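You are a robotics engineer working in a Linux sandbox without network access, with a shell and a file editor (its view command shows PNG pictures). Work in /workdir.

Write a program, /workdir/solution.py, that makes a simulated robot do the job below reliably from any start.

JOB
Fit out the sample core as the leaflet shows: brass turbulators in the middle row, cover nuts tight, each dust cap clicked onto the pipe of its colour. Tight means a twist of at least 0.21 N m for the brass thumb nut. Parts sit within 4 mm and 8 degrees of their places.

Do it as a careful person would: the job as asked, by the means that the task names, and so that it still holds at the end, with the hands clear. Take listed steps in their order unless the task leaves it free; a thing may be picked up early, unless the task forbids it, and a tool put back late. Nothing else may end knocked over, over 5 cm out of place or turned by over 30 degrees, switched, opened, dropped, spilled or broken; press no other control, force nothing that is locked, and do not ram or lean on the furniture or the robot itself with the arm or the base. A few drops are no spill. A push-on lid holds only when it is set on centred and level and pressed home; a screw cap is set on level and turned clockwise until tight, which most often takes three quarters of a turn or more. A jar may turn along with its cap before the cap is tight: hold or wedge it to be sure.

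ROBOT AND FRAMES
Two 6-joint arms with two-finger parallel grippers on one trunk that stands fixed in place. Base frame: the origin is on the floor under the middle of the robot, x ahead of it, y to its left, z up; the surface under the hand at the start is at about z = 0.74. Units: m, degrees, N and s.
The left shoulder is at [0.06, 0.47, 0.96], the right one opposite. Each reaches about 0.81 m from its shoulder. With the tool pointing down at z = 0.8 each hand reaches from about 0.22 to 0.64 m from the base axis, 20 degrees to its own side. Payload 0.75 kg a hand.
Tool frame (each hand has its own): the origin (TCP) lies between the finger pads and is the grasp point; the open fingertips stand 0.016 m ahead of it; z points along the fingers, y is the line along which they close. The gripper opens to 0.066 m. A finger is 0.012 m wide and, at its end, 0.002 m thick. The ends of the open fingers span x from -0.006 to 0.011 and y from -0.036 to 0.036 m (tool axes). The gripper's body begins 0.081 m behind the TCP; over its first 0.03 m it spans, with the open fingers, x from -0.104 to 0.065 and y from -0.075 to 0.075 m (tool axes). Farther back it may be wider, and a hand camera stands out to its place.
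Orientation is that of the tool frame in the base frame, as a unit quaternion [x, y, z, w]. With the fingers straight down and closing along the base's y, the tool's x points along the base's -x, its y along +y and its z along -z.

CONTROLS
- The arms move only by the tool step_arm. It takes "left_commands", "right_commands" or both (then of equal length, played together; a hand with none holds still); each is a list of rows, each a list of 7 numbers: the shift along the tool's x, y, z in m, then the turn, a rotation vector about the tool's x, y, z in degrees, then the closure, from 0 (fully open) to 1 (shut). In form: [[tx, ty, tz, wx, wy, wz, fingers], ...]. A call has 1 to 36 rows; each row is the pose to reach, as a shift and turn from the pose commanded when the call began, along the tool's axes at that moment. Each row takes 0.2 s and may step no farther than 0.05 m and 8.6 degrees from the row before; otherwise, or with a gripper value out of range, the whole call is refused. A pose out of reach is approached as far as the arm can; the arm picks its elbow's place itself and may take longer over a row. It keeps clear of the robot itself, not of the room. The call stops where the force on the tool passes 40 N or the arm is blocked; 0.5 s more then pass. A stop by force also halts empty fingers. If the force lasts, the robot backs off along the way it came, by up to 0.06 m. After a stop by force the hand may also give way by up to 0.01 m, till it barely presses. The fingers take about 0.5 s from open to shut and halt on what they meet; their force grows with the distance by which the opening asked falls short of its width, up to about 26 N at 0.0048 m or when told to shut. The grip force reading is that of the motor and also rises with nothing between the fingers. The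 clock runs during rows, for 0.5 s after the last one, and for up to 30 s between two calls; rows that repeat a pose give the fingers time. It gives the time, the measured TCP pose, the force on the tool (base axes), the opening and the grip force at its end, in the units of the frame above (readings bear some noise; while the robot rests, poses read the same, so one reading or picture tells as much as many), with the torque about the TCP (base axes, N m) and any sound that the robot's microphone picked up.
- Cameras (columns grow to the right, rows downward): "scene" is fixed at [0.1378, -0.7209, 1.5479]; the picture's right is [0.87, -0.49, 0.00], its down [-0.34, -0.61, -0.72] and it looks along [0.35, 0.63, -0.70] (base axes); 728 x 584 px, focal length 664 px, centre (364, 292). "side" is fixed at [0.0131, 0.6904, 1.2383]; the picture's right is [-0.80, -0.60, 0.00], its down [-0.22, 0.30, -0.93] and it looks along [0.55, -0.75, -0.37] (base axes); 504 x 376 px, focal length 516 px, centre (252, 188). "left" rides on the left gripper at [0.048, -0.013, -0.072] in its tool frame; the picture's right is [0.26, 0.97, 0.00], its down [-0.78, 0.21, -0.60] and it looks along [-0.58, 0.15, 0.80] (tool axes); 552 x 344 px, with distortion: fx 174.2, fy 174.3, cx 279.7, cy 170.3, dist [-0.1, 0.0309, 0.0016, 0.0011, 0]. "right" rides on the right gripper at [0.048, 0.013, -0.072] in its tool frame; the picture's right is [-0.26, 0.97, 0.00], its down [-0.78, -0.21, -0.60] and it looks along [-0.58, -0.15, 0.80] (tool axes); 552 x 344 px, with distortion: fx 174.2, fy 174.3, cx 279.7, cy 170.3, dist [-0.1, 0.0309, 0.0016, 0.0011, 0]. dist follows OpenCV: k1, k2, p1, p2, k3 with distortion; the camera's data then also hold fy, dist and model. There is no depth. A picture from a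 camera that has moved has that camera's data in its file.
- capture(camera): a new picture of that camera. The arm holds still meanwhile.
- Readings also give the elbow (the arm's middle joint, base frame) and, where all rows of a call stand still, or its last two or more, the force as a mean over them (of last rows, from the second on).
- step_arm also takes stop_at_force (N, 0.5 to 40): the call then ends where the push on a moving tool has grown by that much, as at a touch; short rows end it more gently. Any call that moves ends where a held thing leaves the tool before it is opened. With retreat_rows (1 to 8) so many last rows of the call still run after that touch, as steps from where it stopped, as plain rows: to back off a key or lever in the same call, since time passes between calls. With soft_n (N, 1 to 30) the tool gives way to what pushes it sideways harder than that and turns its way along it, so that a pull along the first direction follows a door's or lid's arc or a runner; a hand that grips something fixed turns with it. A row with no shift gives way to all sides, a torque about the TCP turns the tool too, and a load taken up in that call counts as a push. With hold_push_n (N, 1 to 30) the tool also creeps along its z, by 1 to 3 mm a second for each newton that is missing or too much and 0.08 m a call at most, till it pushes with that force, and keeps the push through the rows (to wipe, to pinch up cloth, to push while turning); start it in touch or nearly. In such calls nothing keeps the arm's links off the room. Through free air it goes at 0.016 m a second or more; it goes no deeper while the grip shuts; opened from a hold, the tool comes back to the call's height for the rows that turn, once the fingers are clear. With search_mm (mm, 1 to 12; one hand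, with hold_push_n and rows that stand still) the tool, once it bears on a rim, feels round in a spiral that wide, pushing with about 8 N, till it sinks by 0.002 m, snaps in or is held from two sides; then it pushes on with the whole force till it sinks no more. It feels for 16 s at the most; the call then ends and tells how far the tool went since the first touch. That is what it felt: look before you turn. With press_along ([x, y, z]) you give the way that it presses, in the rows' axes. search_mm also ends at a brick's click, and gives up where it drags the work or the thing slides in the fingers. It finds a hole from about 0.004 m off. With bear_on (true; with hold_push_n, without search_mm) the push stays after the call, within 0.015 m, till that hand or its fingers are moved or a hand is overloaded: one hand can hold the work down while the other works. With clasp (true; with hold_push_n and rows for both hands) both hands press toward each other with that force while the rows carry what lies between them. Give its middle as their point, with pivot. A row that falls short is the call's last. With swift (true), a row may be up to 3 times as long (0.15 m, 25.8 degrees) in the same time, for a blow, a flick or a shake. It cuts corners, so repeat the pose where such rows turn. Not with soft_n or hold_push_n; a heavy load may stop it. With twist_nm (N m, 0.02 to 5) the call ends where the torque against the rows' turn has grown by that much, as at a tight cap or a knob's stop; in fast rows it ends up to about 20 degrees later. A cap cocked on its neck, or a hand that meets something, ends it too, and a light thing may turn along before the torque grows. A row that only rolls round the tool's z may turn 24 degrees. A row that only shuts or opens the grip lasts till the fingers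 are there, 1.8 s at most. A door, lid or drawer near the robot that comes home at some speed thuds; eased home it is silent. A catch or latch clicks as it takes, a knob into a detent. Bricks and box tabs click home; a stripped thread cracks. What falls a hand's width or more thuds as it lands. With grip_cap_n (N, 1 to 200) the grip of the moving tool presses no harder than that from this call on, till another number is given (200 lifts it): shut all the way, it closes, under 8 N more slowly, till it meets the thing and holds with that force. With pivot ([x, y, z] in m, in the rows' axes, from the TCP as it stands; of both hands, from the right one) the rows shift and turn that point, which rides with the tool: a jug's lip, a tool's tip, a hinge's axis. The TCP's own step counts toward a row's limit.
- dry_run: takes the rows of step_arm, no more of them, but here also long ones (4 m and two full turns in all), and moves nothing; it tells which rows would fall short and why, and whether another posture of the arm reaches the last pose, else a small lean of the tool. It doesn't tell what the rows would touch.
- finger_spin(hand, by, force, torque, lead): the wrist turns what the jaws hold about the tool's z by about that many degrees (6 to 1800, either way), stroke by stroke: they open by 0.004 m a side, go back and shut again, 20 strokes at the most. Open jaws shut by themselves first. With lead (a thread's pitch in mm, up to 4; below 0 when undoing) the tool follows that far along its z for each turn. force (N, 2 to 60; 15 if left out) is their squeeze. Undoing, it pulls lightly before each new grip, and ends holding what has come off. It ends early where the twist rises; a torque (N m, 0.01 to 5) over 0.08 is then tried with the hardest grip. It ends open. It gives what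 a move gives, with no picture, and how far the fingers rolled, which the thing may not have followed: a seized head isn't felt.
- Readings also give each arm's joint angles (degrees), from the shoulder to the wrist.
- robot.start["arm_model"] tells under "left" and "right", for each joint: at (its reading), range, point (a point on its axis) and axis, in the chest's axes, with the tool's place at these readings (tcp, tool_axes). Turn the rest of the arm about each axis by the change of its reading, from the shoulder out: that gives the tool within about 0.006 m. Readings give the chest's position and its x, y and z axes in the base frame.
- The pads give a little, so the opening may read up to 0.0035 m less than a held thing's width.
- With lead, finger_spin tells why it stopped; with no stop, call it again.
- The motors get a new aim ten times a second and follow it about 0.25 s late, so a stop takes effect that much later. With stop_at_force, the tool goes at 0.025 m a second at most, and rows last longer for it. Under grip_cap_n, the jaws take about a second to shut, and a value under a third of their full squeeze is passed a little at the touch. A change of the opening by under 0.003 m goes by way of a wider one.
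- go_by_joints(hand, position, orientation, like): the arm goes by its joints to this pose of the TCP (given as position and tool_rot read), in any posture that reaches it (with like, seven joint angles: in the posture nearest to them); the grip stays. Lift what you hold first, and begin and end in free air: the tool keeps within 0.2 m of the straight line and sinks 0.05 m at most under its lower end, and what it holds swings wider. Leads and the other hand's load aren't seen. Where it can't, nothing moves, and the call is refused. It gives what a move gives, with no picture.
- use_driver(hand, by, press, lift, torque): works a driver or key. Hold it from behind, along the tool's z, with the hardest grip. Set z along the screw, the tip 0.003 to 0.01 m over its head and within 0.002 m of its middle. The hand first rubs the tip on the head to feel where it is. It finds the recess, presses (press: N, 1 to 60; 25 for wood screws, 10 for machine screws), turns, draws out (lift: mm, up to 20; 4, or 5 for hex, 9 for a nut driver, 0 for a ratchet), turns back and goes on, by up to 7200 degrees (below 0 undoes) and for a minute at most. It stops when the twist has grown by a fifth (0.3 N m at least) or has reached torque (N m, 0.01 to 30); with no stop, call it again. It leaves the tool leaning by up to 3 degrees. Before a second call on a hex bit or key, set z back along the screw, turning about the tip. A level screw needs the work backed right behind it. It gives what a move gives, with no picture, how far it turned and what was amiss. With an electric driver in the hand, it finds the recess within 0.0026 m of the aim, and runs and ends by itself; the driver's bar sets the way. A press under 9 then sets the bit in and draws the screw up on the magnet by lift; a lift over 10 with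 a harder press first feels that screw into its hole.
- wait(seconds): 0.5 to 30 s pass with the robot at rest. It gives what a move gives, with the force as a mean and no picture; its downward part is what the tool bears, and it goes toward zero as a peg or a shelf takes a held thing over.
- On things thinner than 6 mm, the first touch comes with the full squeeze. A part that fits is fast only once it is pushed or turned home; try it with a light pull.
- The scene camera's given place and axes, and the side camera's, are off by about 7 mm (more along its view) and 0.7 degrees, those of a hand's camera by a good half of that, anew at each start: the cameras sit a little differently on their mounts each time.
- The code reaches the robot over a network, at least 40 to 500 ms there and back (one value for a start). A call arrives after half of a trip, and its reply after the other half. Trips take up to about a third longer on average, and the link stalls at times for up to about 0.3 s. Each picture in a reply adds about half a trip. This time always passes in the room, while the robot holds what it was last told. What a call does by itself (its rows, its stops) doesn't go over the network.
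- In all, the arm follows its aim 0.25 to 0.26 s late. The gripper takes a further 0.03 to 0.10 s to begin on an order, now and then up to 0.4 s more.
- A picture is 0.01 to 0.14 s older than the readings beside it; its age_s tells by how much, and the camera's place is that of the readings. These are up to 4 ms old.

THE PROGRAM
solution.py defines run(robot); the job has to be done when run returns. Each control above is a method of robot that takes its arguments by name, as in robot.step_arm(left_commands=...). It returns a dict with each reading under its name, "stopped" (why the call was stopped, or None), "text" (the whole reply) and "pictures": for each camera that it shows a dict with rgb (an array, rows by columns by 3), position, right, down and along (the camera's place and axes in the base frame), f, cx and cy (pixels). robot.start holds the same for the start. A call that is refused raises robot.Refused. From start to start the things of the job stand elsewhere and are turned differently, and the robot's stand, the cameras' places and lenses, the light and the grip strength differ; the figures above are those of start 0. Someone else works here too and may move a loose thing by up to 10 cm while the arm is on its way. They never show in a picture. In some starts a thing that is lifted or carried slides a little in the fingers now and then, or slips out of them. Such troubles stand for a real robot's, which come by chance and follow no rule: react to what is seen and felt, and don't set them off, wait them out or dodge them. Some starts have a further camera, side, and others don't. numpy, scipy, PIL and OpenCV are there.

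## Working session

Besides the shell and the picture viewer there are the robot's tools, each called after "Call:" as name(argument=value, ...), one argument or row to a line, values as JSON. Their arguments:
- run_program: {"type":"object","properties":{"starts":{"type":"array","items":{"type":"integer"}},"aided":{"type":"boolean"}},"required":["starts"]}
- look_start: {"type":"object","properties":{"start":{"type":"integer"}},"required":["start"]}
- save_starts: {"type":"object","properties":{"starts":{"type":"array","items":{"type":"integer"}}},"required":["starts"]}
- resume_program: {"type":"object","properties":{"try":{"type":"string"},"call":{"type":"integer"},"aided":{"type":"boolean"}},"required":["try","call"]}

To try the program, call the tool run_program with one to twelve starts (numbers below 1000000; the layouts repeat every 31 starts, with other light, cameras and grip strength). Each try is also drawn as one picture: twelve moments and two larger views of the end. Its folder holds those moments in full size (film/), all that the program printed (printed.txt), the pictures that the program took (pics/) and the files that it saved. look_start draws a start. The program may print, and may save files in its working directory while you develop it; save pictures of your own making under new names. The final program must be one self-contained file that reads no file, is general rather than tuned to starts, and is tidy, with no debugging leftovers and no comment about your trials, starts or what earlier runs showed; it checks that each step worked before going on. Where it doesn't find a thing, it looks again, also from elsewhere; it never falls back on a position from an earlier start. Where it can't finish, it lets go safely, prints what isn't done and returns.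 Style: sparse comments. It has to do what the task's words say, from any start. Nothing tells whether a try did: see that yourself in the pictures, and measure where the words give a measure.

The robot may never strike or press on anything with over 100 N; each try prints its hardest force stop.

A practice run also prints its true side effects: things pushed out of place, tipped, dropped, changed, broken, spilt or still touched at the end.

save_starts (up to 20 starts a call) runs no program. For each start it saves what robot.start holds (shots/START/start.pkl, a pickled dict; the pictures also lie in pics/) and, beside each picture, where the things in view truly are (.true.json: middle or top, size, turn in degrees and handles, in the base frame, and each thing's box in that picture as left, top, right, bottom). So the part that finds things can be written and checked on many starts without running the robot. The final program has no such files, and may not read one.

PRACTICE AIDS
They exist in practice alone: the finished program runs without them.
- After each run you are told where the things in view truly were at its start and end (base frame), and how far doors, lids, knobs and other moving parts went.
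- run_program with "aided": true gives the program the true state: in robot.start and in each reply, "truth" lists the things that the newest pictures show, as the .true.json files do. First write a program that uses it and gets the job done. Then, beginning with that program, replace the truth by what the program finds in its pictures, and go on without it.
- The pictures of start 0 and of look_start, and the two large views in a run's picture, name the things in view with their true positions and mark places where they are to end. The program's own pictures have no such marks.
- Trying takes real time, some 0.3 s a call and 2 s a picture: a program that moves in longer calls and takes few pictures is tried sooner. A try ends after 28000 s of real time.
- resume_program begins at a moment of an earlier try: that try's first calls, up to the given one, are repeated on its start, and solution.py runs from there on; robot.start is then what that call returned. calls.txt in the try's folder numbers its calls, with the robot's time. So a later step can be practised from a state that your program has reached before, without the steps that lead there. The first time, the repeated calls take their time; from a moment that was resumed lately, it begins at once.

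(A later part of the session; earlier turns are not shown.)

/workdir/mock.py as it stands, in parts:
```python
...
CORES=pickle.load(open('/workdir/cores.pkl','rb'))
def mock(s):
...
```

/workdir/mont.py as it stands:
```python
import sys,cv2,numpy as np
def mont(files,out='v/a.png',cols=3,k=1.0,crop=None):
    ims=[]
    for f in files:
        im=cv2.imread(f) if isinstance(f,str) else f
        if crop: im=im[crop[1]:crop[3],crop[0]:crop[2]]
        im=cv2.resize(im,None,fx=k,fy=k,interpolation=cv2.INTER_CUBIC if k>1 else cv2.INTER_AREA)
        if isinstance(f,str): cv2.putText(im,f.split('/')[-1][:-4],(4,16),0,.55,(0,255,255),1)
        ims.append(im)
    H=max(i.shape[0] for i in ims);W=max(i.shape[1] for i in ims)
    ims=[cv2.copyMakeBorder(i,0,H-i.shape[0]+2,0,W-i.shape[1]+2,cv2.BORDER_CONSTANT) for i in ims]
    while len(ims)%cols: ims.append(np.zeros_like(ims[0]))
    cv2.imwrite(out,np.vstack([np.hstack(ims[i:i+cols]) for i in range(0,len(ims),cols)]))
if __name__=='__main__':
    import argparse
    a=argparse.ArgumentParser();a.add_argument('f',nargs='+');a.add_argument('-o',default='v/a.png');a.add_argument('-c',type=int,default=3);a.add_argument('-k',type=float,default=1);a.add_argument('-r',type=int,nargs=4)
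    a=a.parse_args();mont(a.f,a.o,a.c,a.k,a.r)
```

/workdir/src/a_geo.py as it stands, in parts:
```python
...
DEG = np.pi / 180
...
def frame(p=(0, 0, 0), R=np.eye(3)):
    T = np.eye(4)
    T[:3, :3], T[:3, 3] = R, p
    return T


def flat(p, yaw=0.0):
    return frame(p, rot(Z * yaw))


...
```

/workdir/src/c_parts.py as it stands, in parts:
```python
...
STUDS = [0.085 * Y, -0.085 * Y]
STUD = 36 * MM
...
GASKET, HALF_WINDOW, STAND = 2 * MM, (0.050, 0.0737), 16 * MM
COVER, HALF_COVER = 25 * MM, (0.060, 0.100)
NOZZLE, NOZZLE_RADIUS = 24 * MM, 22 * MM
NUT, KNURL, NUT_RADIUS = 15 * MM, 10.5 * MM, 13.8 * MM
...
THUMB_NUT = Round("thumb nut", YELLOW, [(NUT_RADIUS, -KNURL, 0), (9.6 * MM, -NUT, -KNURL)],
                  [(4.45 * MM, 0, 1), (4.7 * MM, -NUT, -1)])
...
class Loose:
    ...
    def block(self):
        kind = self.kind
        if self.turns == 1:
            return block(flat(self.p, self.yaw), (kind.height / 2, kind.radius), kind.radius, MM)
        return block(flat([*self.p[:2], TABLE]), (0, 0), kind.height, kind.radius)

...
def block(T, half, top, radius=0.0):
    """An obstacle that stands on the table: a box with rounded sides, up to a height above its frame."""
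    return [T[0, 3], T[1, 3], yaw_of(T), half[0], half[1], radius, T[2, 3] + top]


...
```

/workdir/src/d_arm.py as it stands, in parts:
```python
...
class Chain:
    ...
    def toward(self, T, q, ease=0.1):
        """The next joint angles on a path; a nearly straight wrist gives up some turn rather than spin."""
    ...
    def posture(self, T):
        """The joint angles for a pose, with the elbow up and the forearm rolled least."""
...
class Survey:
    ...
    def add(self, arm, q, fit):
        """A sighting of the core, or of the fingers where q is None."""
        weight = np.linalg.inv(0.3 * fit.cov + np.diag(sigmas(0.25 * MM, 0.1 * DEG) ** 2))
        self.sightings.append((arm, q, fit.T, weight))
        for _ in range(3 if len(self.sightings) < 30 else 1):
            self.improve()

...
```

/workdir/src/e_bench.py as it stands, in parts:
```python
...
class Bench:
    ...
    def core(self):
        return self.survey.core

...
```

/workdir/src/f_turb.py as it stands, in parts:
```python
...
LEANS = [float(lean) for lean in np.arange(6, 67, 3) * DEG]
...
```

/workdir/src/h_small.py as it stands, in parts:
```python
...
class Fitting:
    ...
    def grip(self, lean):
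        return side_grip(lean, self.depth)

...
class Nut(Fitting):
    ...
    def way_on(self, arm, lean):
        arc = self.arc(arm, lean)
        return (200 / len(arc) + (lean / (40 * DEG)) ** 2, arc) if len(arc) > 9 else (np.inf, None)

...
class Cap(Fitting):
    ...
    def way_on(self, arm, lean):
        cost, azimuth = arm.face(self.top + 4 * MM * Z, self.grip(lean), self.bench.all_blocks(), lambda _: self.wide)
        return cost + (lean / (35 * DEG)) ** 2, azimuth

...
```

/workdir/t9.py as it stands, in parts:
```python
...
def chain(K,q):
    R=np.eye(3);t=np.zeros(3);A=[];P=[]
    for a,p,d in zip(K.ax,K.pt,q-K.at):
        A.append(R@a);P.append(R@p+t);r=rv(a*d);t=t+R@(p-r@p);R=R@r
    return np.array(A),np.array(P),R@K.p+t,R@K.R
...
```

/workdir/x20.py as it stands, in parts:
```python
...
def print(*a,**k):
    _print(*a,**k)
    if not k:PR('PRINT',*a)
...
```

```bash
cd /workdir && cat mock.py; cat dev.py | head -60; grep -B3 -A1 "pop" runs/04[0-4]*/log.txt | grep -E "NOTE|>>" | cut -c1-190 | head -40
```

```text
from dev import *
CORES=pickle.load(open('/workdir/cores.pkl','rb'))
def mock(s):
    st=start(s);B=Bench.__new__(Bench);arms=[]
    for side in('left','right'):
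        a=Arm.__new__(Arm);a.side=side;a.sign=1 if side=='left' else -1
        a.chain=Chain(st['arm_model'][side],np.round(st['chest position'],2));a.offset=np.zeros(6);a.weight=0
        c=hand_cloud(OPEN,a.sign)[0];a.hull=c[ConvexHull(c).vertices];a.load=np.zeros((0,3));arms.append(a)
    B.left,B.right=B.arms=arms;B.survey=Survey(arms);x,y,w=CORES[s];B.survey.core=flat([x,y,SHEET],w*DEG)
    B.lying=[];B.wanted=[THUMB_NUT,THUMB_NUT,RED_CAP,BLUE_CAP];B.standing=[];B.busy=None;B.floor=SHEET+STUD+.014
    tr=truth(s);tb=[t for t in tr if 'turb' in t['name']];P=np.array([t['centre'][:2] for t in tb])
    best=(9,)
    for yaw in np.arange(-50,51,.5)*DEG:
        S=put(flat(0,yaw),SLOTS)[:,:2]
        for k in range(12):
            o=P[0]-S[k];d=np.linalg.norm(P[:,None]-(S+o),axis=2);e=d.min(1).mean()
            if e<best[0]:best=(e,yaw,o,d.argmin(1))
    B.rack=flat([*best[2],SHEET],best[1]);B.metals=[None]*12
    for t,k in zip(tb,best[3]):B.metals[k]=t['name'].split()[0]
    B.tr=tr
    return B
if __name__=='__main__':
    for s in range(31):
        B=mock(s);print(s,B.core[:2,3],B.rack[:2,3],'%.0f'%(yaw_of(B.rack)/DEG),''.join((m or '.')[0] for m in B.metals))
import pickle,json,glob,os,sys,time
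import numpy as np,cv2
from mont import mont
np.set_printoptions(precision=2,suppress=True,linewidth=220)
for _f in sorted(glob.glob('/workdir/src/[a-y]_*.py')): exec(compile(open(_f).read(),_f,'exec'))
def start(s): return pickle.load(open(f'/workdir/shots/{s}/start.pkl','rb'))
def truth(s):
    T={}
    for c in ('scene','side','left','right'):
        for t in json.load(open(f'/workdir/shots/{s}/pics/000_{c}.true.json'))['things']: T[(t['name'],tuple(t['centre']))]=t
    return list(T.values())
def draw(view,items,k=2,gamma=.8,crop=None):
    im=(255*(view.rgb[...,::-1]/255.)**gamma).astype(np.uint8)
    im=cv2.resize(im,None,fx=k,fy=k,interpolation=cv2.INTER_CUBIC)
    for model,T in items:
        e=edges_of(model,T);t,a,st,sh=find_edges(view,T,e,1.5);uv=view.project(put(T,e.P));m=np.abs(np.sum((t-uv)*a,1))
        for u,s,h,d in zip(uv,st,sh,m):
            if np.abs(u).max()<2000: cv2.circle(im,tuple(int(x*16) for x in (u+.5)*k-.5),14,(0,255,0) if s>.25 and d<.9 else (0,0,255) if h else (255,128,0),-1,cv2.LINE_AA,4)
    return im if crop is None else im[int(crop[1]*k):int(crop[3]*k),int(crop[0]*k):int(crop[2]*k)]
def runviews(run):
    L=pickle.load(open(f'/workdir/runs/{run}/log.pkl','rb'))
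    fs=[f for f in sorted(glob.glob(f'/workdir/runs/{run}/pics/*.png'),key=lambda f:int(os.path.basename(f).split('_')[0])) if not os.path.basename(f).startswith('000') and f.endswith(('left.png','right.png'))]
    V=[]
    for f,p in zip(fs[-len(L['pics']):],L['pics']):
        r=p['read'];v=View(dict(rgb=cv2.imread(f)[...,::-1],position=r[:3,3],right=r[:3,0],down=r[:3,1],along=r[:3,2],f=p['f'][0],fy=p['f'][1],cx=p['c'][0]+.5,cy=p['c'][1]+.5,dist=p['dist']))
        v.pose=p['pose'];v.file=f
        for k in('n','side','q','tool','mount','opening','truth'): setattr(v,k,p[k])
        v.log=p
        for side in(-1,1):
            for hull in FINGER_HULLS: v.hide(put(inv(v.mount),filled(finger_points(v.opening,side,hull))))
        V.append(v)
    return L,V
def zoom(v,p,half=40,k=6,gamma=.8,items=()):
    u=v.project(put(inv(v.pose),p));h=np.broadcast_to(half,2);x=int(np.clip(u[0]-h[0],0,v.size[0]-2*h[0]));y=int(np.clip(u[1]-h[1],0,v.size[1]-2*h[1]))
    return draw(v,items,k,gamma,(x,y,x+2*h[0],y+2*h[1]))
def posed(run):
    L,V=runviews(run);s=start(int(run.split('start')[1])%31)
    for v in V:
        ch=Chain(s['arm_model'][v.side],np.round(s['chest position'],2));a=L['arms'][v.side]
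        v.tool=ch.forward(v.q+a['offset'])[0];v.mount=a['mount'];v.pose=v.tool@v.mount
    return L,V
def measure(make,th,sig,items,reaches=(4,3,2,1.5,1.5),slack=(.3*MM,.06*DEG)):
    """items: (view, place of the model in the room); th shared"""
    th=np.array(th,float);th0=th.copy();n=len(th);T0=[inv(v.pose)@P for v,P in items];Ts=list(T0);sig=np.maximum(np.broadcast_to(sig,n),1e-8)
    for reach in reaches:
        H=np.diag(sig**-2.);g=-(th-th0)/sig**2;loc=[];al=[]
        for (v,_),T,P0 in zip(items,Ts,T0):
            eye=inv(T)[:3,3];e=make(th)(eye).done();t,a,st,sh=find_edges(v,T,e,reach)
            f=lambda P,T:np.sum((v.project(put(T,P))-t)*a,1)
            r=f(e.P,T);Jt=[]
            for d in np.eye(n)*1e-7:
                P=make(th+d)(eye).done().P;Jt.append((f(P,T)-r)/1e-7 if len(P)==len(r) else r*0)
            Jt=np.column_stack(Jt);Jp=np.column_stack([(f(e.P,twist(d)@T)-r)/1e-6 for d in np.eye(6)*1e-6])
            w=st/(1+(r/(.4*reach))**2)**2/.4**2;W=sigmas(*slack)**-2
            A=Jp.T@(Jp*w[:,None])+np.diag(W);B=Jp.T@(Jt*w[:,None]);gp=-Jp.T@(w*r)-W*untwist(T@inv(P0));Ai=np.linalg.inv(A)
            H=H+Jt.T@(Jt*w[:,None])-B.T@Ai@B;g=g-Jt.T@(w*r)-B.T@Ai@gp;loc.append((Ai,B,gp));al+=list(np.abs(r[st>.25]))
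        d=np.linalg.solve(H,g);th=th+d;Ts=[twist(Ai@(gp-B@d))@T for T,(Ai,B,gp) in zip(Ts,loc)]
    return th,Ts,(round(np.median(al),2),len(al)),np.sqrt(np.diag(np.linalg.inv(H)))
def plan(v,T,half,step=.25*MM,gamma=.8):
    li,seen,g=v.plan_view(inv(v.pose)@T,half,step)
runs/041_start19/log.txt:[6]    >> step_arm None ['heard: pop']
runs/041_start19/log.txt:[36]    >> step_arm None ['heard: pop']
runs/042_start14/log.txt-[731] NOTE press 24 [ -1.42   1.07 -15.52] op 21.7 Fo [ 15. -13.  15.] M [-0.01, -0.05, 0.04] lag [0.13 1.58 0.02] [([535, 65, 810], -177.0, 5)]
runs/042_start14/log.txt-[733] NOTE eased [ -1.1    0.56 -15.38] op 21.7 Fo [ 3. -3. -2.] M [-0.12, 0.01, -0.02] lag [ 0.26 -0.13 -0.26] [([535, 65, 811], -177.0, 3)]
runs/042_start14/log.txt:[734]    >> step_arm None ['heard: pop']
runs/042_start6/log.txt-[668]    >> step_arm None ['heard: snap']
runs/042_start6/log.txt-[669] NOTE press 12 [ -0.16  -0.74 -13.54] op 21.5 Fo [ 5. -4.  9.] M [-0.07, 0.05, -0.04] lag [-0.97  0.85  0.6 ] [([535, 65, 811], 46.0, 0)]
runs/042_start6/log.txt:[670]    >> step_arm None ['heard: pop']
runs/044_start31/log.txt-[714]    >> step_arm None ['heard: snap']
runs/044_start31/log.txt-[714] NOTE press 16 [  0.07   1.82 -14.98] op 22.0 Fo [12. -9. 12.] M [0.1, 0.03, 0.02] lag [-0.2   0.94  0.04] []
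runs/044_start31/log.txt:[715]    >> step_arm None ['heard: pop']
runs/044_start52/log.txt-[682]    >> step_arm None ['heard: snap']
runs/044_start52/log.txt-[682] NOTE press 16 [  0.49  -0.31 -13.3 ] op 21.6 Fo [ 2. -1. 11.] M [-0.3, -0.22, 0.0] lag [-0.04  0.7   0.07] []
runs/044_start52/log.txt:[683]    >> step_arm None ['heard: pop']
runs/044_start52/log.txt-[687]    >> step_arm None ['heard: snap']
runs/044_start52/log.txt-[687] NOTE press 16 [  0.29  -0.09 -13.2 ] op 21.6 Fo [ 5. -3. 10.] M [-0.25, -0.07, -0.04] lag [ 0.21  0.77 -0.14] []
runs/044_start52/log.txt:[688]    >> step_arm None ['heard: pop']
```

```bash
cd /workdir && for r in 044_start52 042_start6 042_start14; do echo == $r; grep -E "NOTE (press|eased|again|on)|>>|DONE Cap" runs/$r/log.txt | cut -c1-190 | tail -42; done; echo; grep -c "heard: snap" runs/04[0-4]*/log.txt | tr '\n' ' '
```

```text
== 044_start52
[395]    >> step_arm stopped in row 4 (right hand): the torque grew by the amount asked; the commanded pose is now the measured one ['stopped in row 4 (right hand): the torque grew by the am
[464]    >> step_arm stopped in row 3 (right hand): the torque grew by the amount asked; the commanded pose is now the measured one ['stopped in row 3 (right hand): the torque grew by the am
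[497]    >> step_arm stopped in row 3 (right hand): the torque grew by the amount asked; the commanded pose is now the measured one ['stopped in row 3 (right hand): the torque grew by the am
[622]    >> step_arm stopped in row 3 (left hand): the torque grew by the amount asked; the commanded pose is now the measured one ['stopped in row 3 (left hand): the torque grew by the amou
[651]    >> step_arm stopped in row 3 (left hand): the torque grew by the amount asked; the commanded pose is now the measured one ['stopped in row 3 (left hand): the torque grew by the amou
[679] NOTE on [ 0.32 -0.39 -9.7 ] op 21.6 Fo [2. 0. 2.] M [0.11, 0.09, 0.02] lag [ 0.27 -0.61 -0.12] []
[680] NOTE press 8 [  0.13   0.02 -11.6 ] op 21.6 Fo [ 2. -1.  3.] M [-0.19, -0.26, -0.01] lag [-0.    0.61  0.02] []
[681] NOTE press 12 [  0.33   0.08 -12.3 ] op 21.6 Fo [ 5. -2.  9.] M [-0.15, -0.12, -0.02] lag [ 0.2   0.49 -0.18] []
[682]    >> step_arm None ['heard: snap']
[682] NOTE press 16 [  0.49  -0.31 -13.3 ] op 21.6 Fo [ 2. -1. 11.] M [-0.3, -0.22, 0.0] lag [-0.04  0.7   0.07] []
[683]    >> step_arm None ['heard: pop']
[683] NOTE eased [  1.17  -0.63 -11.1 ] op 21.6 Fo [-2.  0. -1.] M [0.09, 0.21, 0.03] lag [-0.07 -0.74  0.19] []
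[684] NOTE again [ 0.91 -0.67 -8.7 ] op 21.6 Fo [-0.  1. -4.] M [-0.07, -0.12, -0.01] lag [ 0.07 -0.04  0.03] []
[685] NOTE press 8 [ -0.14  -0.11 -10.99] op 21.6 Fo [ 7. -4.  3.] M [0.09, -0.01, -0.02] lag [-0.22  0.68  0.17] []
[686] NOTE press 12 [ -0.12   0.05 -12.1 ] op 21.6 Fo [ 4. -3.  8.] M [-0.09, -0.21, 0.0] lag [ 0.19  0.62 -0.14] []
[687]    >> step_arm None ['heard: snap']
[687] NOTE press 16 [  0.29  -0.09 -13.2 ] op 21.6 Fo [ 5. -3. 10.] M [-0.25, -0.07, -0.04] lag [ 0.21  0.77 -0.14] []
[688]    >> step_arm None ['heard: pop']
[688] NOTE eased [  0.98  -0.5  -11.1 ] op 21.6 Fo [-7.  5. -1.] M [-0.05, -0.12, -0.01] lag [-0.02 -0.72  0.03] []
[689] NOTE again [ 0.77 -0.35 -8.3 ] op 21.6 Fo [-1. -1. -4.] M [-0.09, -0.09, 0.01] lag [ 0.02 -0.23  0.01] []
[690] NOTE press 8 [ -0.23  -0.02 -11.89] op 21.6 Fo [ 4. -3.  5.] M [0.02, -0.04, -0.02] lag [-0.06  0.48  0.  ] []
[691] NOTE press 12 [ -0.11  -0.06 -12.2 ] op 21.6 Fo [ 5. -4. 12.] M [0.03, 0.06, 0.05] lag [ 0.21  0.46 -0.15] []
[692]    >> step_arm None ['heard: snap']
[692] NOTE press 16 [  0.44  -0.06 -13.3 ] op 21.6 Fo [ 9. -7. 14.] M [0.07, 0.08, -0.03] lag [ 0.08  1.01 -0.01] []
[693] NOTE eased [  0.34  -0.06 -13.  ] op 21.6 Fo [-3.  2. -2.] M [-0.02, -0.15, 0.01] lag [ 0.   -0.32 -0.01] []
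[695] DONE Cap t 1715.3 []
[718] NOTE on [ 0.27  0.   -9.34] op 21.7 Fo [2. 2. 3.] M [-0.03, 0.07, 0.05] lag [ 0.56 -0.53 -0.8 ] []
[719] NOTE press 8 [  0.2   -0.25 -10.33] op 21.7 Fo [8. 5. 3.] M [0.04, 0.07, 0.01] lag [-0.08  0.32  0.22] []
[720] NOTE press 12 [  0.18  -0.74 -12.23] op 21.7 Fo [2. 2. 6.] M [0.15, -0.21, -0.02] lag [-0.23  0.65  0.05] []
[721] NOTE press 16 [  0.38  -0.63 -13.53] op 21.7 Fo [ 4.  4. 10.] M [0.1, -0.25, 0.02] lag [-0.27  0.75  0.08] []
[722] NOTE press 20 [  0.27  -0.63 -14.23] op 21.4 Fo [ 9.  8. 14.] M [-0.01, 0.11, 0.03] lag [-0.26  0.88 -0.05] []
[723] NOTE press 24 [  0.1   -0.88 -15.73] op 21.4 Fo [13.  6. 15.] M [-0.07, 0.08, 0.04] lag [-0.31  1.48 -0.06] []
[724]    >> step_arm None ['heard: snap']
[724] NOTE eased [  0.19  -0.44 -15.24] op 21.4 Fo [-0.  0. -2.] M [0.01, -0.04, -0.01] lag [-0.33 -0.11  0.18] []
[726] DONE Cap t 1774.3 []
== 042_start6
[440]    >> step_arm stopped in row 8 (right hand): the torque grew by the amount asked; the commanded pose is now the measured one ['stopped in row 8 (right hand): the torque grew by the am
[476]    >> step_arm stopped in row 3 (right hand): the torque grew by the amount asked; the commanded pose is now the measured one ['stopped in row 3 (right hand): the torque grew by the am
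[632]    >> step_arm stopped in row 5 (left hand): the torque grew by the amount asked; the commanded pose is now the measured one ['stopped in row 5 (left hand): the torque grew by the amou
[665] NOTE on [ -0.48  -0.81 -11.37] op 21.5 Fo [ 2. -2.  2.] M [0.05, 0.13, -0.08] lag [-0.84 -0.37  0.64] [([535, 66, 813], 46.0, 0)]
[667] NOTE press 8 [ -0.54  -0.83 -12.6 ] op 21.5 Fo [-1.  1.  7.] M [-0.11, -0.21, 0.11] lag [ 0.16  0.14 -0.31] [([535, 66, 812], 46.0, 0)]
[668]    >> step_arm None ['heard: snap']
[669] NOTE press 12 [ -0.16  -0.74 -13.54] op 21.5 Fo [ 5. -4.  9.] M [-0.07, 0.05, -0.04] lag [-0.97  0.85  0.6 ] [([535, 65, 811], 46.0, 0)]
[670]    >> step_arm None ['heard: pop']
[671] NOTE eased [  0.2   -1.73 -12.29] op 21.5 Fo [-4.  4.  1.] M [0.06, 0.02, 0.03] lag [-0.42 -0.44  0.38] [([535, 65, 812], 46.0, 0)]
[673] NOTE again [ 0.23 -1.4  -9.84] op 21.5 Fo [-1.  0. -5.] M [-0.06, -0.1, 0.11] lag [ 0.03 -0.12  0.19] [([535, 65, 815], 46.0, 0)]
[675] NOTE press 8 [ -0.54  -0.35 -12.43] op 21.5 Fo [-1. -1.  6.] M [-0.13, -0.07, -0.01] lag [-0.37 -0.04  0.18] [([535, 66, 812], 46.0, 0)]
[677] NOTE press 12 [ -0.5   -0.29 -12.64] op 21.5 Fo [ 1. -1. 10.] M [-0.1, -0.27, 0.1] lag [-0.69  0.5   0.19] [([535, 66, 812], 46.0, 1)]
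[678]    >> step_arm None ['heard: snap']
[679] NOTE press 16 [ -0.21  -0.68 -13.67] op 21.5 Fo [ 5. -5. 10.] M [-0.07, -0.41, 0.13] lag [-0.35  0.81  0.08] [([535, 65, 811], 46.0, 0)]
[681] NOTE eased [ -0.11  -0.94 -13.44] op 21.5 Fo [-4.  2. -1.] M [0.09, -0.08, 0.02] lag [-0.44 -0.41  0.69] [([535, 65, 811], 46.0, 0)]
[683] DONE Cap t 1408.6 []
[711] NOTE on [ -0.58  -0.19 -12.52] op 22.0 Fo [1. 0. 4.] M [-0.08, 0.17, 0.07] lag [ 0.33  0.01 -0.02] []
[712]    >> step_arm None ['heard: snap']
[713] NOTE press 8 [ -0.45  -0.55 -13.21] op 22.0 Fo [6. 3. 6.] M [0.03, -0.08, 0.07] lag [-0.74  0.78  0.99] []
[715] NOTE eased [  0.15  -0.47 -13.49] op 22.0 Fo [ 2. -0.  3.] M [-0.09, 0.28, 0.01] lag [0.05 0.08 0.02] []
[717] DONE Cap t 1459.3 []
== 042_start14
[443]    >> step_arm stopped in row 6 (right hand): the torque grew by the amount asked; the commanded pose is now the measured one ['stopped in row 6 (right hand): the torque grew by the am
[479]    >> step_arm stopped in row 4 (right hand): the torque grew by the amount asked; the commanded pose is now the measured one ['stopped in row 4 (right hand): the torque grew by the am
[626]    >> step_arm stopped in row 12 (right hand): the torque grew by the amount asked; the commanded pose is now the measured one ['stopped in row 12 (right hand): the torque grew by the 
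[662]    >> step_arm stopped in row 3 (right hand): the torque grew by the amount asked; the commanded pose is now the measured one ['stopped in row 3 (right hand): the torque grew by the am
[721] NOTE on [-1.06  0.76 -9.16] op 21.7 Fo [0. 0. 3.] M [0.1, 0.12, 0.01] lag [ 0.62 -0.47 -0.61] [([534, 66, 816], -177.0, 10)]
[723] NOTE press 8 [ -1.23   0.8  -11.35] op 21.7 Fo [ 4. -2.  3.] M [-0.26, -0.25, -0.03] lag [ 0.42  0.9  -0.29] [([534, 66, 813], -177.0, 11)]
[725] NOTE press 12 [ -0.82   0.66 -12.21] op 21.7 Fo [ 6. -5.  9.] M [-0.17, -0.21, -0.01] lag [ 0.1   0.94 -0.04] [([534, 65, 813], -177.0, 11)]
[727] NOTE press 16 [ -0.96   0.72 -12.51] op 21.7 Fo [ 9. -7. 11.] M [-0.01, 0.07, 0.0] lag [ 0.48  0.77 -0.27] [([534, 65, 812], -177.0, 11)]
[729] NOTE press 20 [ -0.85   0.61 -13.37] op 21.7 Fo [ 12. -11.  14.] M [0.01, 0.07, 0.02] lag [ 0.2   1.27 -0.  ] [([535, 65, 811], -177.0, 10)]
[731] NOTE press 24 [ -1.42   1.07 -15.52] op 21.7 Fo [ 15. -13.  15.] M [-0.01, -0.05, 0.04] lag [0.13 1.58 0.02] [([535, 65, 810], -177.0, 5)]
[733] NOTE eased [ -1.1    0.56 -15.38] op 21.7 Fo [ 3. -3. -2.] M [-0.12, 0.01, -0.02] lag [ 0.26 -0.13 -0.26] [([535, 65, 811], -177.0, 3)]
[734]    >> step_arm None ['heard: pop']
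[735] NOTE again [-1.    0.8  -8.82] op 21.7 Fo [ 1. -1. -5.] M [-0.17, -0.13, -0.01] lag [ 0.67  0.11 -0.51] [([534, 65, 818], -177.0, 3)]
[737] NOTE press 8 [ -2.11   1.93 -11.09] op 21.7 Fo [ 8. -6.  5.] M [-0.01, 0.01, 0.04] lag [ 0.44  0.63 -0.24] [([534, 66, 815], -177.0, 10)]
[739] NOTE press 12 [ -2.09   1.89 -13.12] op 21.7 Fo [ 7. -6.  7.] M [-0.23, -0.28, -0.03] lag [ 0.2   1.06 -0.03] [([534, 66, 813], -176.0, 12)]
[741] NOTE press 16 [ -1.76   1.82 -13.98] op 21.7 Fo [ 9. -9. 11.] M [-0.24, -0.18, -0.04] lag [ 0.39  1.14 -0.07] [([534, 66, 813], -176.0, 12)]
[743] NOTE press 20 [ -1.76   1.75 -14.36] op 21.7 Fo [ 13. -12.  13.] M [-0.02, 0.01, 0.05] lag [0.25 1.1  0.02] [([534, 65, 812], -177.0, 11)]
[745] NOTE press 24 [ -1.82   2.   -15.8 ] op 21.7 Fo [ 16. -13.  16.] M [-0.02, 0.01, 0.02] lag [ 0.29  1.56 -0.02] [([535, 65, 811], -176.0, 9)]
[747] NOTE eased [ -1.65   1.72 -15.59] op 21.7 Fo [ 4. -4.  3.] M [0.1, 0.14, 0.03] lag [ 0.1  -0.12 -0.05] [([535, 65, 811], -176.0, 8)]
[749] NOTE again [-1.64  1.82 -8.12] op 21.7 Fo [ 2. -2. -3.] M [-0.09, -0.1, 0.0] lag [ 0.63  0.12 -0.34] [([534, 65, 819], -176.0, 7)]
[751] NOTE press 8 [ -2.7    2.61 -11.12] op 21.7 Fo [ 7. -6.  4.] M [-0.07, 0.06, -0.01] lag [ 0.49  0.78 -0.33] [([534, 66, 816], -176.0, 13)]
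[753] NOTE press 12 [ -2.79   2.99 -12.5 ] op 21.7 Fo [ 6. -5.  7.] M [-0.29, -0.26, -0.04] lag [ 0.37  0.96 -0.08] [([534, 66, 815], -176.0, 16)]
[755] NOTE press 16 [ -2.76   2.83 -13.45] op 21.7 Fo [ 12. -11.  13.] M [0.02, 0.05, 0.02] lag [0.19 1.29 0.01] [([534, 66, 814], -176.0, 16)]
[757] NOTE press 20 [ -2.55   2.77 -14.22] op 21.7 Fo [ 15. -13.  14.] M [-0.01, 0.04, 0.01] lag [ 0.62  1.37 -0.36] [([534, 66, 813], -176.0, 14)]
[759] NOTE press 24 [ -2.45   2.42 -14.8 ] op 21.7 Fo [ 16. -13.  15.] M [-0.06, 0.02, 0.01] lag [ 0.33  1.36 -0.33] [([534, 66, 813], -175.0, 13)]
[761] NOTE eased [ -2.38   2.34 -14.69] op 21.7 Fo [ 4. -4.  0.] M [0.04, 0.08, 0.03] lag [ 0.15 -0.08 -0.04] [([534, 65, 813], -175.0, 11)]
[769]    >> step_arm None ['heard: snap']
[770] NOTE press 10 [-1.92  1.77 -6.37] op 0.2 Fo [-1.  0.  9.] M [-0.19, -0.16, 0.03] lag [ 0.24  0.5  -0.28] [([535, 65, 811], -170.0, 2)]
[772] NOTE eased [-1.45  1.47 -6.07] op 0.2 Fo [ 1. -1. -0.] M [-0.14, -0.1, 0.01] lag [ 0.08 -0.18  0.02] [([535, 65, 811], -170.0, 0)]
[773] DONE Cap t 1612.4 []
[802] NOTE on [ 0.94  0.34 -8.94] op 22.0 Fo [3. 3. 3.] M [0.04, 0.09, 0.16] lag [ 0.97 -0.08 -0.9 ] []
[804] NOTE press 8 [  0.95   0.38 -10.97] op 22.0 Fo [2. 2. 4.] M [0.15, -0.2, -0.05] lag [ 0.49  0.28 -0.69] []
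[806] NOTE press 12 [  1.18   0.02 -13.23] op 22.0 Fo [4. 4. 8.] M [0.17, -0.03, 0.08] lag [-0.2   0.36 -0.02] []
[807]    >> step_arm None ['heard: snap']
[808] NOTE press 16 [  1.61   0.32 -14.08] op 22.0 Fo [ 6.  4. 12.] M [0.14, 0.13, 0.1] lag [-0.46  0.68 -0.27] []
[810] NOTE eased [  1.67   0.46 -14.28] op 22.0 Fo [ 1.  1. -1.] M [0.0, 0.26, 0.1] lag [ 0.04 -0.27  0.07] []
[812] DONE Cap t 1670.9 []

runs/040_start11/log.txt:2 runs/040_start12/log.txt:2 runs/040_start15/log.txt:2 runs/040_start18/log.txt:2 runs/040_start19/log.txt:1 runs/040_start20/log.txt:2 runs/040_start22/log.txt:2 runs/040_start25/log.txt:2 runs/040_start29/log.txt:1 runs/040_start3/log.txt:2 runs/040_start5/log.txt:2 runs/040_start7/log.txt:2 runs/041_start19/log.txt:4 runs/042_start1/log.txt:0 runs/042_start10/log.txt:2 runs/042_start14/log.txt:2 runs/042_start2/log.txt:2 runs/042_start24/log.txt:2 runs/042_start26/log.txt:0 runs/042_start27/log.txt:2 runs/042_start28/log.txt:2 runs/042_start29/log.txt:2 runs/042_start4/log.txt:0 runs/042_start6/log.txt:3 runs/042_start9/log.txt:2 runs/043_start1/log.txt:0 runs/043_start24/log.txt:0 runs/043_start26/log.txt:0 runs/043_start4/log.txt:0 runs/044_start31/log.txt:3 runs/044_start32/log.txt:2 runs/044_start34/log.txt:2 runs/044_start35/log.txt:0 runs/044_start36/log.txt:2 runs/044_start38/log.txt:2 runs/044_start44/log.txt:2 runs/044_start47/log.txt:2 runs/044_start48/log.txt:2 runs/044_start52/log.txt:4 runs/044_start54/log.txt:2 runs/044_start57/log.txt:2 
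```

```bash
cd /workdir && cat > t90.py <<'E'
from mock import *
B=mock(4);a=B.left
print(np.degrees(a.chain.limits))
L=pickle.load(open('runs/044_start35/log.pkl','rb'))
a.offset=L['arms']['left']['offset'];B.survey.core=L['core'];print(a.offset/DEG)
top=B.core@frame(GASKET*Z+COVER*Z);B.standing+=[block(top,HALF_COVER,0),block(top,(0,0),NOZZLE,NOZZLE_RADIUS)]
n=Nut(B,THUMB_NUT,STUDS[0]+STUD*Z)
for lean in LEANS:
    c,arc=n.way_on(a,lean)
    if arc is None: continue
    q=a.chain.posture(flat(n.top+NUT*Z,arc[0])@n.grip(lean))-a.offset;Q=[q]
    for az in arc: Q.append(a.chain.toward(flat(n.top+NUT*Z,az)@n.grip(lean),Q[-1]+a.offset)-a.offset)
    Q=np.array(Q)/DEG
    print(round(lean/DEG),round(c,1),round(arc[0]/DEG),round(arc[-1]/DEG),Q.min(0).round(),Q.max(0).round())
E
python t90.py
```

```text
[[-175.  175.]
 [-104.   70.]
 [   2.  178.]
 [-175.  175.]
 [-105.  126.]
 [-175.  175.]]
[-0.01  0.4  -0.73  1.67 -0.47 -2.29]
36 19.0 -2 -62 [ 26.  50.  45. -27.  40. -44.] [38. 55. 56. 24. 53. 49.]
39 16.3 4 -68 [ 24.  48.  44. -34.  34. -54.] [40. 56. 60. 31. 55. 59.]
42 14.4 10 -74 [ 23.  46.  41. -40.  28. -63.] [41. 58. 64. 36. 58. 68.]
45 14.6 10 -74 [ 22.  45.  45. -44.  22. -68.] [42. 57. 68. 41. 55. 72.]
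48 14.8 10 -74 [ 22.  45.  49. -49.  17. -72.] [42. 56. 71. 46. 53. 77.]
66 14.5 16 -80 [  18.   44.   52. -287.   15.  103.] [ 46.  60.  84. -76.  58. 261.]
```

```bash
cd /workdir && cat > t91.py <<'E'
from mock import *
seen=set()
for s in range(31):
    key=tuple(np.round(CORES[s][:2],2))
    if key in seen: continue
    seen.add(key)
    B=mock(s)
    top=B.core@frame(GASKET*Z+COVER*Z);B.standing+=[block(top,HALF_COVER,0),block(top,(0,0),NOZZLE,NOZZLE_RADIUS)]
    for stud in STUDS:
        n=Nut(B,THUMB_NUT,stud+STUD*Z);out=[]
        for a in B.arms:
            for lean in LEANS:
                c,arc=n.way_on(a,lean)
                if arc is None: continue
                q=a.chain.posture(flat(n.top+NUT*Z,arc[0])@n.grip(lean))-a.offset;Q=[q]
                for az in arc: Q.append(a.chain.toward(flat(n.top+NUT*Z,az)@n.grip(lean),Q[-1]+a.offset)-a.offset)
                Q=np.array(Q)/DEG
                out.append((round(c,1),a.side[0],round(lean/DEG),len(arc),'q4',int(Q[:,3].min()),int(Q[:,3].max()),'q5',int(Q[:,4].min())))
        out.sort();print(s,key,stud[1],out[:2],'BAD',[o[:3] for o in out if max(abs(o[5]),abs(o[6]))>150 or o[8]<0])
E
python t91.py | sed -e "s/np.float64//g" -e "s/'//g"
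```

```text
0 ((0.54), (-0.07)) 0.085 [(12.0, l, 48, 19, q4, -51, 51, q5, 13), (12.7, l, 39, 17, q4, -36, 36, q5, 29)] BAD [(13.2, l, 66)]
0 ((0.54), (-0.07)) -0.085 [(8.7, r, 6, 23, q4, -5, 5, q5, 73), (8.7, r, 9, 23, q4, -8, 8, q5, 68)] BAD [(11.3, r, 60), (11.6, r, 63), (11.8, r, 66), (20.2, r, 57)]
1 ((0.59), (0.03)) 0.085 [(10.5, l, 39, 21, q4, -39, 39, q5, 24), (10.6, l, 42, 21, q4, -43, 43, q5, 19)] BAD [(12.0, l, 63), (12.2, l, 66)]
1 ((0.59), (0.03)) -0.085 [(14.4, r, 42, 15, q4, -38, 38, q5, 27), (14.5, r, 66, 17, q4, 74, 285, q5, 14)] BAD [(14.5, r, 66)]
2 ((0.54), (-0.08)) 0.085 [(12.9, l, 42, 17, q4, -40, 40, q5, 24), (13.0, l, 45, 17, q4, -44, 44, q5, 19)] BAD [(13.2, l, 66)]
2 ((0.54), (-0.08)) -0.085 [(8.7, r, 6, 23, q4, -5, 5, q5, 71), (8.7, r, 9, 23, q4, -8, 8, q5, 66)] BAD [(11.1, r, 57), (11.3, r, 60), (11.6, r, 63), (11.8, r, 66)]
3 ((0.54), (-0.03)) 0.085 [(10.5, l, 39, 21, q4, -39, 39, q5, 24), (10.6, l, 42, 21, q4, -43, 43, q5, 19)] BAD [(12.0, l, 63), (12.2, l, 66)]
3 ((0.54), (-0.03)) -0.085 [(8.8, r, 12, 23, q4, -11, 11, q5, 66), (8.8, r, 15, 23, q4, -14, 14, q5, 60)] BAD [(11.3, r, 60), (11.6, r, 63), (11.8, r, 66)]
4 ((0.63), (0.03)) 0.085 [(14.4, l, 42, 15, q4, -38, 38, q5, 27), (14.5, l, 66, 17, q4, -285, -74, q5, 14)] BAD [(14.5, l, 66)]
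4 ((0.63), (0.03)) -0.085 [(17.0, r, 51, 13, q4, -48, 48, q5, 16), (19.4, r, 45, 11, q4, -35, 35, q5, 27)] BAD []
5 ((0.53), (-0.02)) 0.085 [(9.5, l, 36, 23, q4, -36, 36, q5, 27), (9.6, l, 39, 23, q4, -40, 40, q5, 22)] BAD [(11.2, l, 63), (11.4, l, 66)]
5 ((0.53), (-0.02)) -0.085 [(8.8, r, 15, 23, q4, -14, 14, q5, 60), (8.9, r, 18, 23, q4, -17, 17, q5, 55)] BAD [(10.9, r, 60), (11.2, r, 63), (11.4, r, 66)]
6 ((0.53), (-0.07)) 0.085 [(11.8, l, 45, 19, q4, -45, 45, q5, 17), (12.0, l, 48, 19, q4, -51, 51, q5, 12)] BAD [(13.2, l, 66)]
6 ((0.53), (-0.07)) -0.085 [(8.7, r, 6, 23, q4, -5, 5, q5, 71), (8.7, r, 9, 23, q4, -8, 8, q5, 66)] BAD [(11.1, r, 57), (11.3, r, 60), (11.6, r, 63), (11.8, r, 66)]
7 ((0.55), (-0.04)) 0.085 [(11.6, l, 42, 19, q4, -41, 41, q5, 22), (11.8, l, 45, 19, q4, -46, 46, q5, 17)] BAD [(13.2, l, 66)]
7 ((0.55), (-0.04)) -0.085 [(8.8, r, 15, 23, q4, -14, 14, q5, 61), (8.9, r, 18, 23, q4, -17, 17, q5, 55)] BAD [(11.3, r, 60), (11.6, r, 63), (11.8, r, 66)]
8 ((0.59), (-0.05)) 0.085 [(14.8, l, 48, 15, q4, -46, 46, q5, 17), (16.5, l, 42, 13, q4, -35, 35, q5, 28)] BAD []
8 ((0.59), (-0.05)) -0.085 [(10.3, r, 36, 21, q4, -35, 35, q5, 29), (10.5, r, 39, 21, q4, -39, 39, q5, 24)] BAD [(12.0, r, 63), (12.2, r, 66)]
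9 ((0.55), (-0.06)) 0.085 [(12.9, l, 42, 17, q4, -40, 40, q5, 24), (13.0, l, 45, 17, q4, -45, 45, q5, 19)] BAD [(13.2, l, 66)]
9 ((0.55), (-0.06)) -0.085 [(8.7, r, 9, 23, q4, -8, 8, q5, 70), (8.8, r, 12, 23, q4, -11, 11, q5, 64)] BAD [(11.3, r, 60), (11.6, r, 63), (11.8, r, 66)]
10 ((0.59), (0.01)) 0.085 [(11.6, l, 42, 19, q4, -41, 41, q5, 22), (11.8, l, 45, 19, q4, -46, 46, q5, 17)] BAD [(13.2, l, 66)]
10 ((0.59), (0.01)) -0.085 [(12.9, r, 42, 17, q4, -40, 40, q5, 24), (13.0, r, 45, 17, q4, -44, 44, q5, 19)] BAD [(13.2, r, 66)]
11 ((0.54), (0.03)) 0.085 [(8.8, l, 15, 23, q4, -14, 14, q5, 61), (8.9, l, 18, 23, q4, -17, 17, q5, 55)] BAD [(11.3, l, 60), (11.6, l, 63), (11.8, l, 66)]
11 ((0.54), (0.03)) -0.085 [(10.3, r, 36, 21, q4, -35, 35, q5, 29), (10.5, r, 39, 21, q4, -39, 39, q5, 24)] BAD [(11.2, r, 63), (11.4, r, 66)]
12 ((0.54), (0.02)) 0.085 [(9.0, l, 21, 23, q4, -20, 20, q5, 51), (9.1, l, 24, 23, q4, -23, 23, q5, 45)] BAD [(11.3, l, 60), (11.4, l, 66), (11.6, l, 63)]
12 ((0.54), (0.02)) -0.085 [(10.3, r, 36, 21, q4, -35, 35, q5, 29), (10.5, r, 39, 21, q4, -39, 39, q5, 24)] BAD [(11.2, r, 63), (11.4, r, 66)]
13 ((0.53), (-0.08)) 0.085 [(12.0, l, 48, 19, q4, -51, 51, q5, 13), (12.7, l, 39, 17, q4, -36, 36, q5, 29)] BAD [(13.2, l, 66)]
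13 ((0.53), (-0.08)) -0.085 [(8.7, r, 6, 23, q4, -5, 5, q5, 70), (8.7, r, 9, 23, q4, -8, 8, q5, 65)] BAD [(11.1, r, 57), (11.3, r, 60), (11.6, r, 63), (11.8, r, 66)]
15 ((0.58), (-0.01)) 0.085 [(11.5, l, 39, 19, q4, -37, 37, q5, 27), (11.6, l, 42, 19, q4, -42, 42, q5, 22)] BAD [(12.0, l, 63), (12.2, l, 66)]
15 ((0.58), (-0.01)) -0.085 [(11.3, r, 36, 19, q4, -34, 34, q5, 32), (11.5, r, 39, 19, q4, -38, 38, q5, 26)] BAD [(12.0, r, 63), (12.2, r, 66)]
16 ((0.54), (-0.06)) 0.085 [(11.8, l, 45, 19, q4, -45, 45, q5, 17), (12.0, l, 48, 19, q4, -51, 51, q5, 12)] BAD [(13.2, l, 66)]
16 ((0.54), (-0.06)) -0.085 [(8.7, r, 6, 23, q4, -5, 5, q5, 73), (8.7, r, 9, 23, q4, -8, 8, q5, 68)] BAD [(11.3, r, 60), (11.6, r, 63), (11.8, r, 66), (20.2, r, 57)]
18 ((0.54), (0.04)) 0.085 [(8.8, l, 12, 23, q4, -11, 11, q5, 66), (8.8, l, 15, 23, q4, -14, 14, q5, 60)] BAD [(11.3, l, 60), (11.6, l, 63), (11.8, l, 66), (22.0, l, 57)]
18 ((0.54), (0.04)) -0.085 [(11.5, r, 39, 19, q4, -38, 38, q5, 27), (11.6, r, 42, 19, q4, -42, 42, q5, 21)] BAD [(12.0, r, 63), (12.2, r, 66)]
19 ((0.53), (-0.05)) 0.085 [(10.8, l, 45, 21, q4, -48, 48, q5, 15), (11.3, l, 36, 19, q4, -34, 34, q5, 31)] BAD [(12.0, l, 63), (12.2, l, 66)]
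19 ((0.53), (-0.05)) -0.085 [(8.7, r, 6, 23, q4, -5, 5, q5, 75), (8.7, r, 9, 23, q4, -8, 8, q5, 69)] BAD [(11.3, r, 60), (11.6, r, 63), (11.8, r, 66)]
20 ((0.53), (0.04)) 0.085 [(8.7, l, 6, 23, q4, -5, 5, q5, 75), (8.7, l, 9, 23, q4, -8, 8, q5, 69)] BAD [(11.3, l, 60), (11.6, l, 63), (11.8, l, 66), (20.2, l, 57)]
20 ((0.53), (0.04)) -0.085 [(10.5, r, 39, 21, q4, -39, 39, q5, 25), (10.6, r, 42, 21, q4, -43, 43, q5, 19)] BAD [(12.0, r, 63), (12.2, r, 66)]
21 ((0.57), (-0.02)) 0.085 [(11.8, l, 45, 19, q4, -46, 46, q5, 17), (12.0, l, 48, 19, q4, -51, 51, q5, 12)] BAD [(13.2, l, 66)]
21 ((0.57), (-0.02)) -0.085 [(10.3, r, 36, 21, q4, -35, 35, q5, 29), (10.5, r, 39, 21, q4, -39, 39, q5, 24)] BAD [(11.6, r, 63), (11.8, r, 66)]
22 ((0.53), (-0.03)) 0.085 [(10.0, l, 45, 23, q4, -50, 50, q5, 13), (10.2, l, 33, 21, q4, -32, 32, q5, 34)] BAD [(11.2, l, 63), (11.4, l, 66)]
22 ((0.53), (-0.03)) -0.085 [(8.8, r, 12, 23, q4, -11, 11, q5, 66), (8.8, r, 15, 23, q4, -14, 14, q5, 60)] BAD [(10.9, r, 60), (11.2, r, 63), (11.4, r, 66)]
24 ((0.52), (-0.14)) 0.085 [(9.6, r, 39, 23, q4, -40, 40, q5, 23), (9.8, r, 42, 23, q4, -45, 45, q5, 17)] BAD []
24 ((0.52), (-0.14)) -0.085 [(8.7, r, 6, 23, q4, -5, 5, q5, 63), (8.7, r, 9, 23, q4, -9, 9, q5, 59)] BAD [(11.3, r, 54), (11.6, r, 57), (11.8, r, 60), (12.0, r, 63), (12.2, r, 66)]
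28 ((0.52), (-0.06)) 0.085 [(10.6, l, 42, 21, q4, -43, 43, q5, 20), (10.8, l, 45, 21, q4, -48, 48, q5, 14)] BAD [(12.0, l, 63), (12.2, l, 66)]
28 ((0.52), (-0.06)) -0.085 [(8.7, r, 6, 23, q4, -5, 5, q5, 70), (8.7, r, 9, 23, q4, -8, 8, q5, 65)] BAD [(11.1, r, 57), (11.3, r, 60), (11.6, r, 63), (11.8, r, 66)]
29 ((0.55), (-0.02)) 0.085 [(10.3, l, 36, 21, q4, -35, 35, q5, 29), (10.5, l, 39, 21, q4, -39, 39, q5, 24)] BAD [(12.0, l, 63), (12.2, l, 66)]
29 ((0.55), (-0.02)) -0.085 [(9.2, r, 27, 23, q4, -26, 26, q5, 41), (9.3, r, 30, 23, q4, -30, 30, q5, 36)] BAD [(11.3, r, 60), (11.6, r, 63), (11.8, r, 66)]
30 ((0.59), (-0.06)) 0.085 [(14.8, l, 48, 15, q4, -46, 46, q5, 18), (15.0, l, 51, 15, q4, -52, 52, q5, 12)] BAD []
30 ((0.59), (-0.06)) -0.085 [(9.5, r, 36, 23, q4, -36, 36, q5, 27), (9.6, r, 39, 23, q4, -40, 40, q5, 22)] BAD [(12.0, r, 63), (12.2, r, 66)]
```

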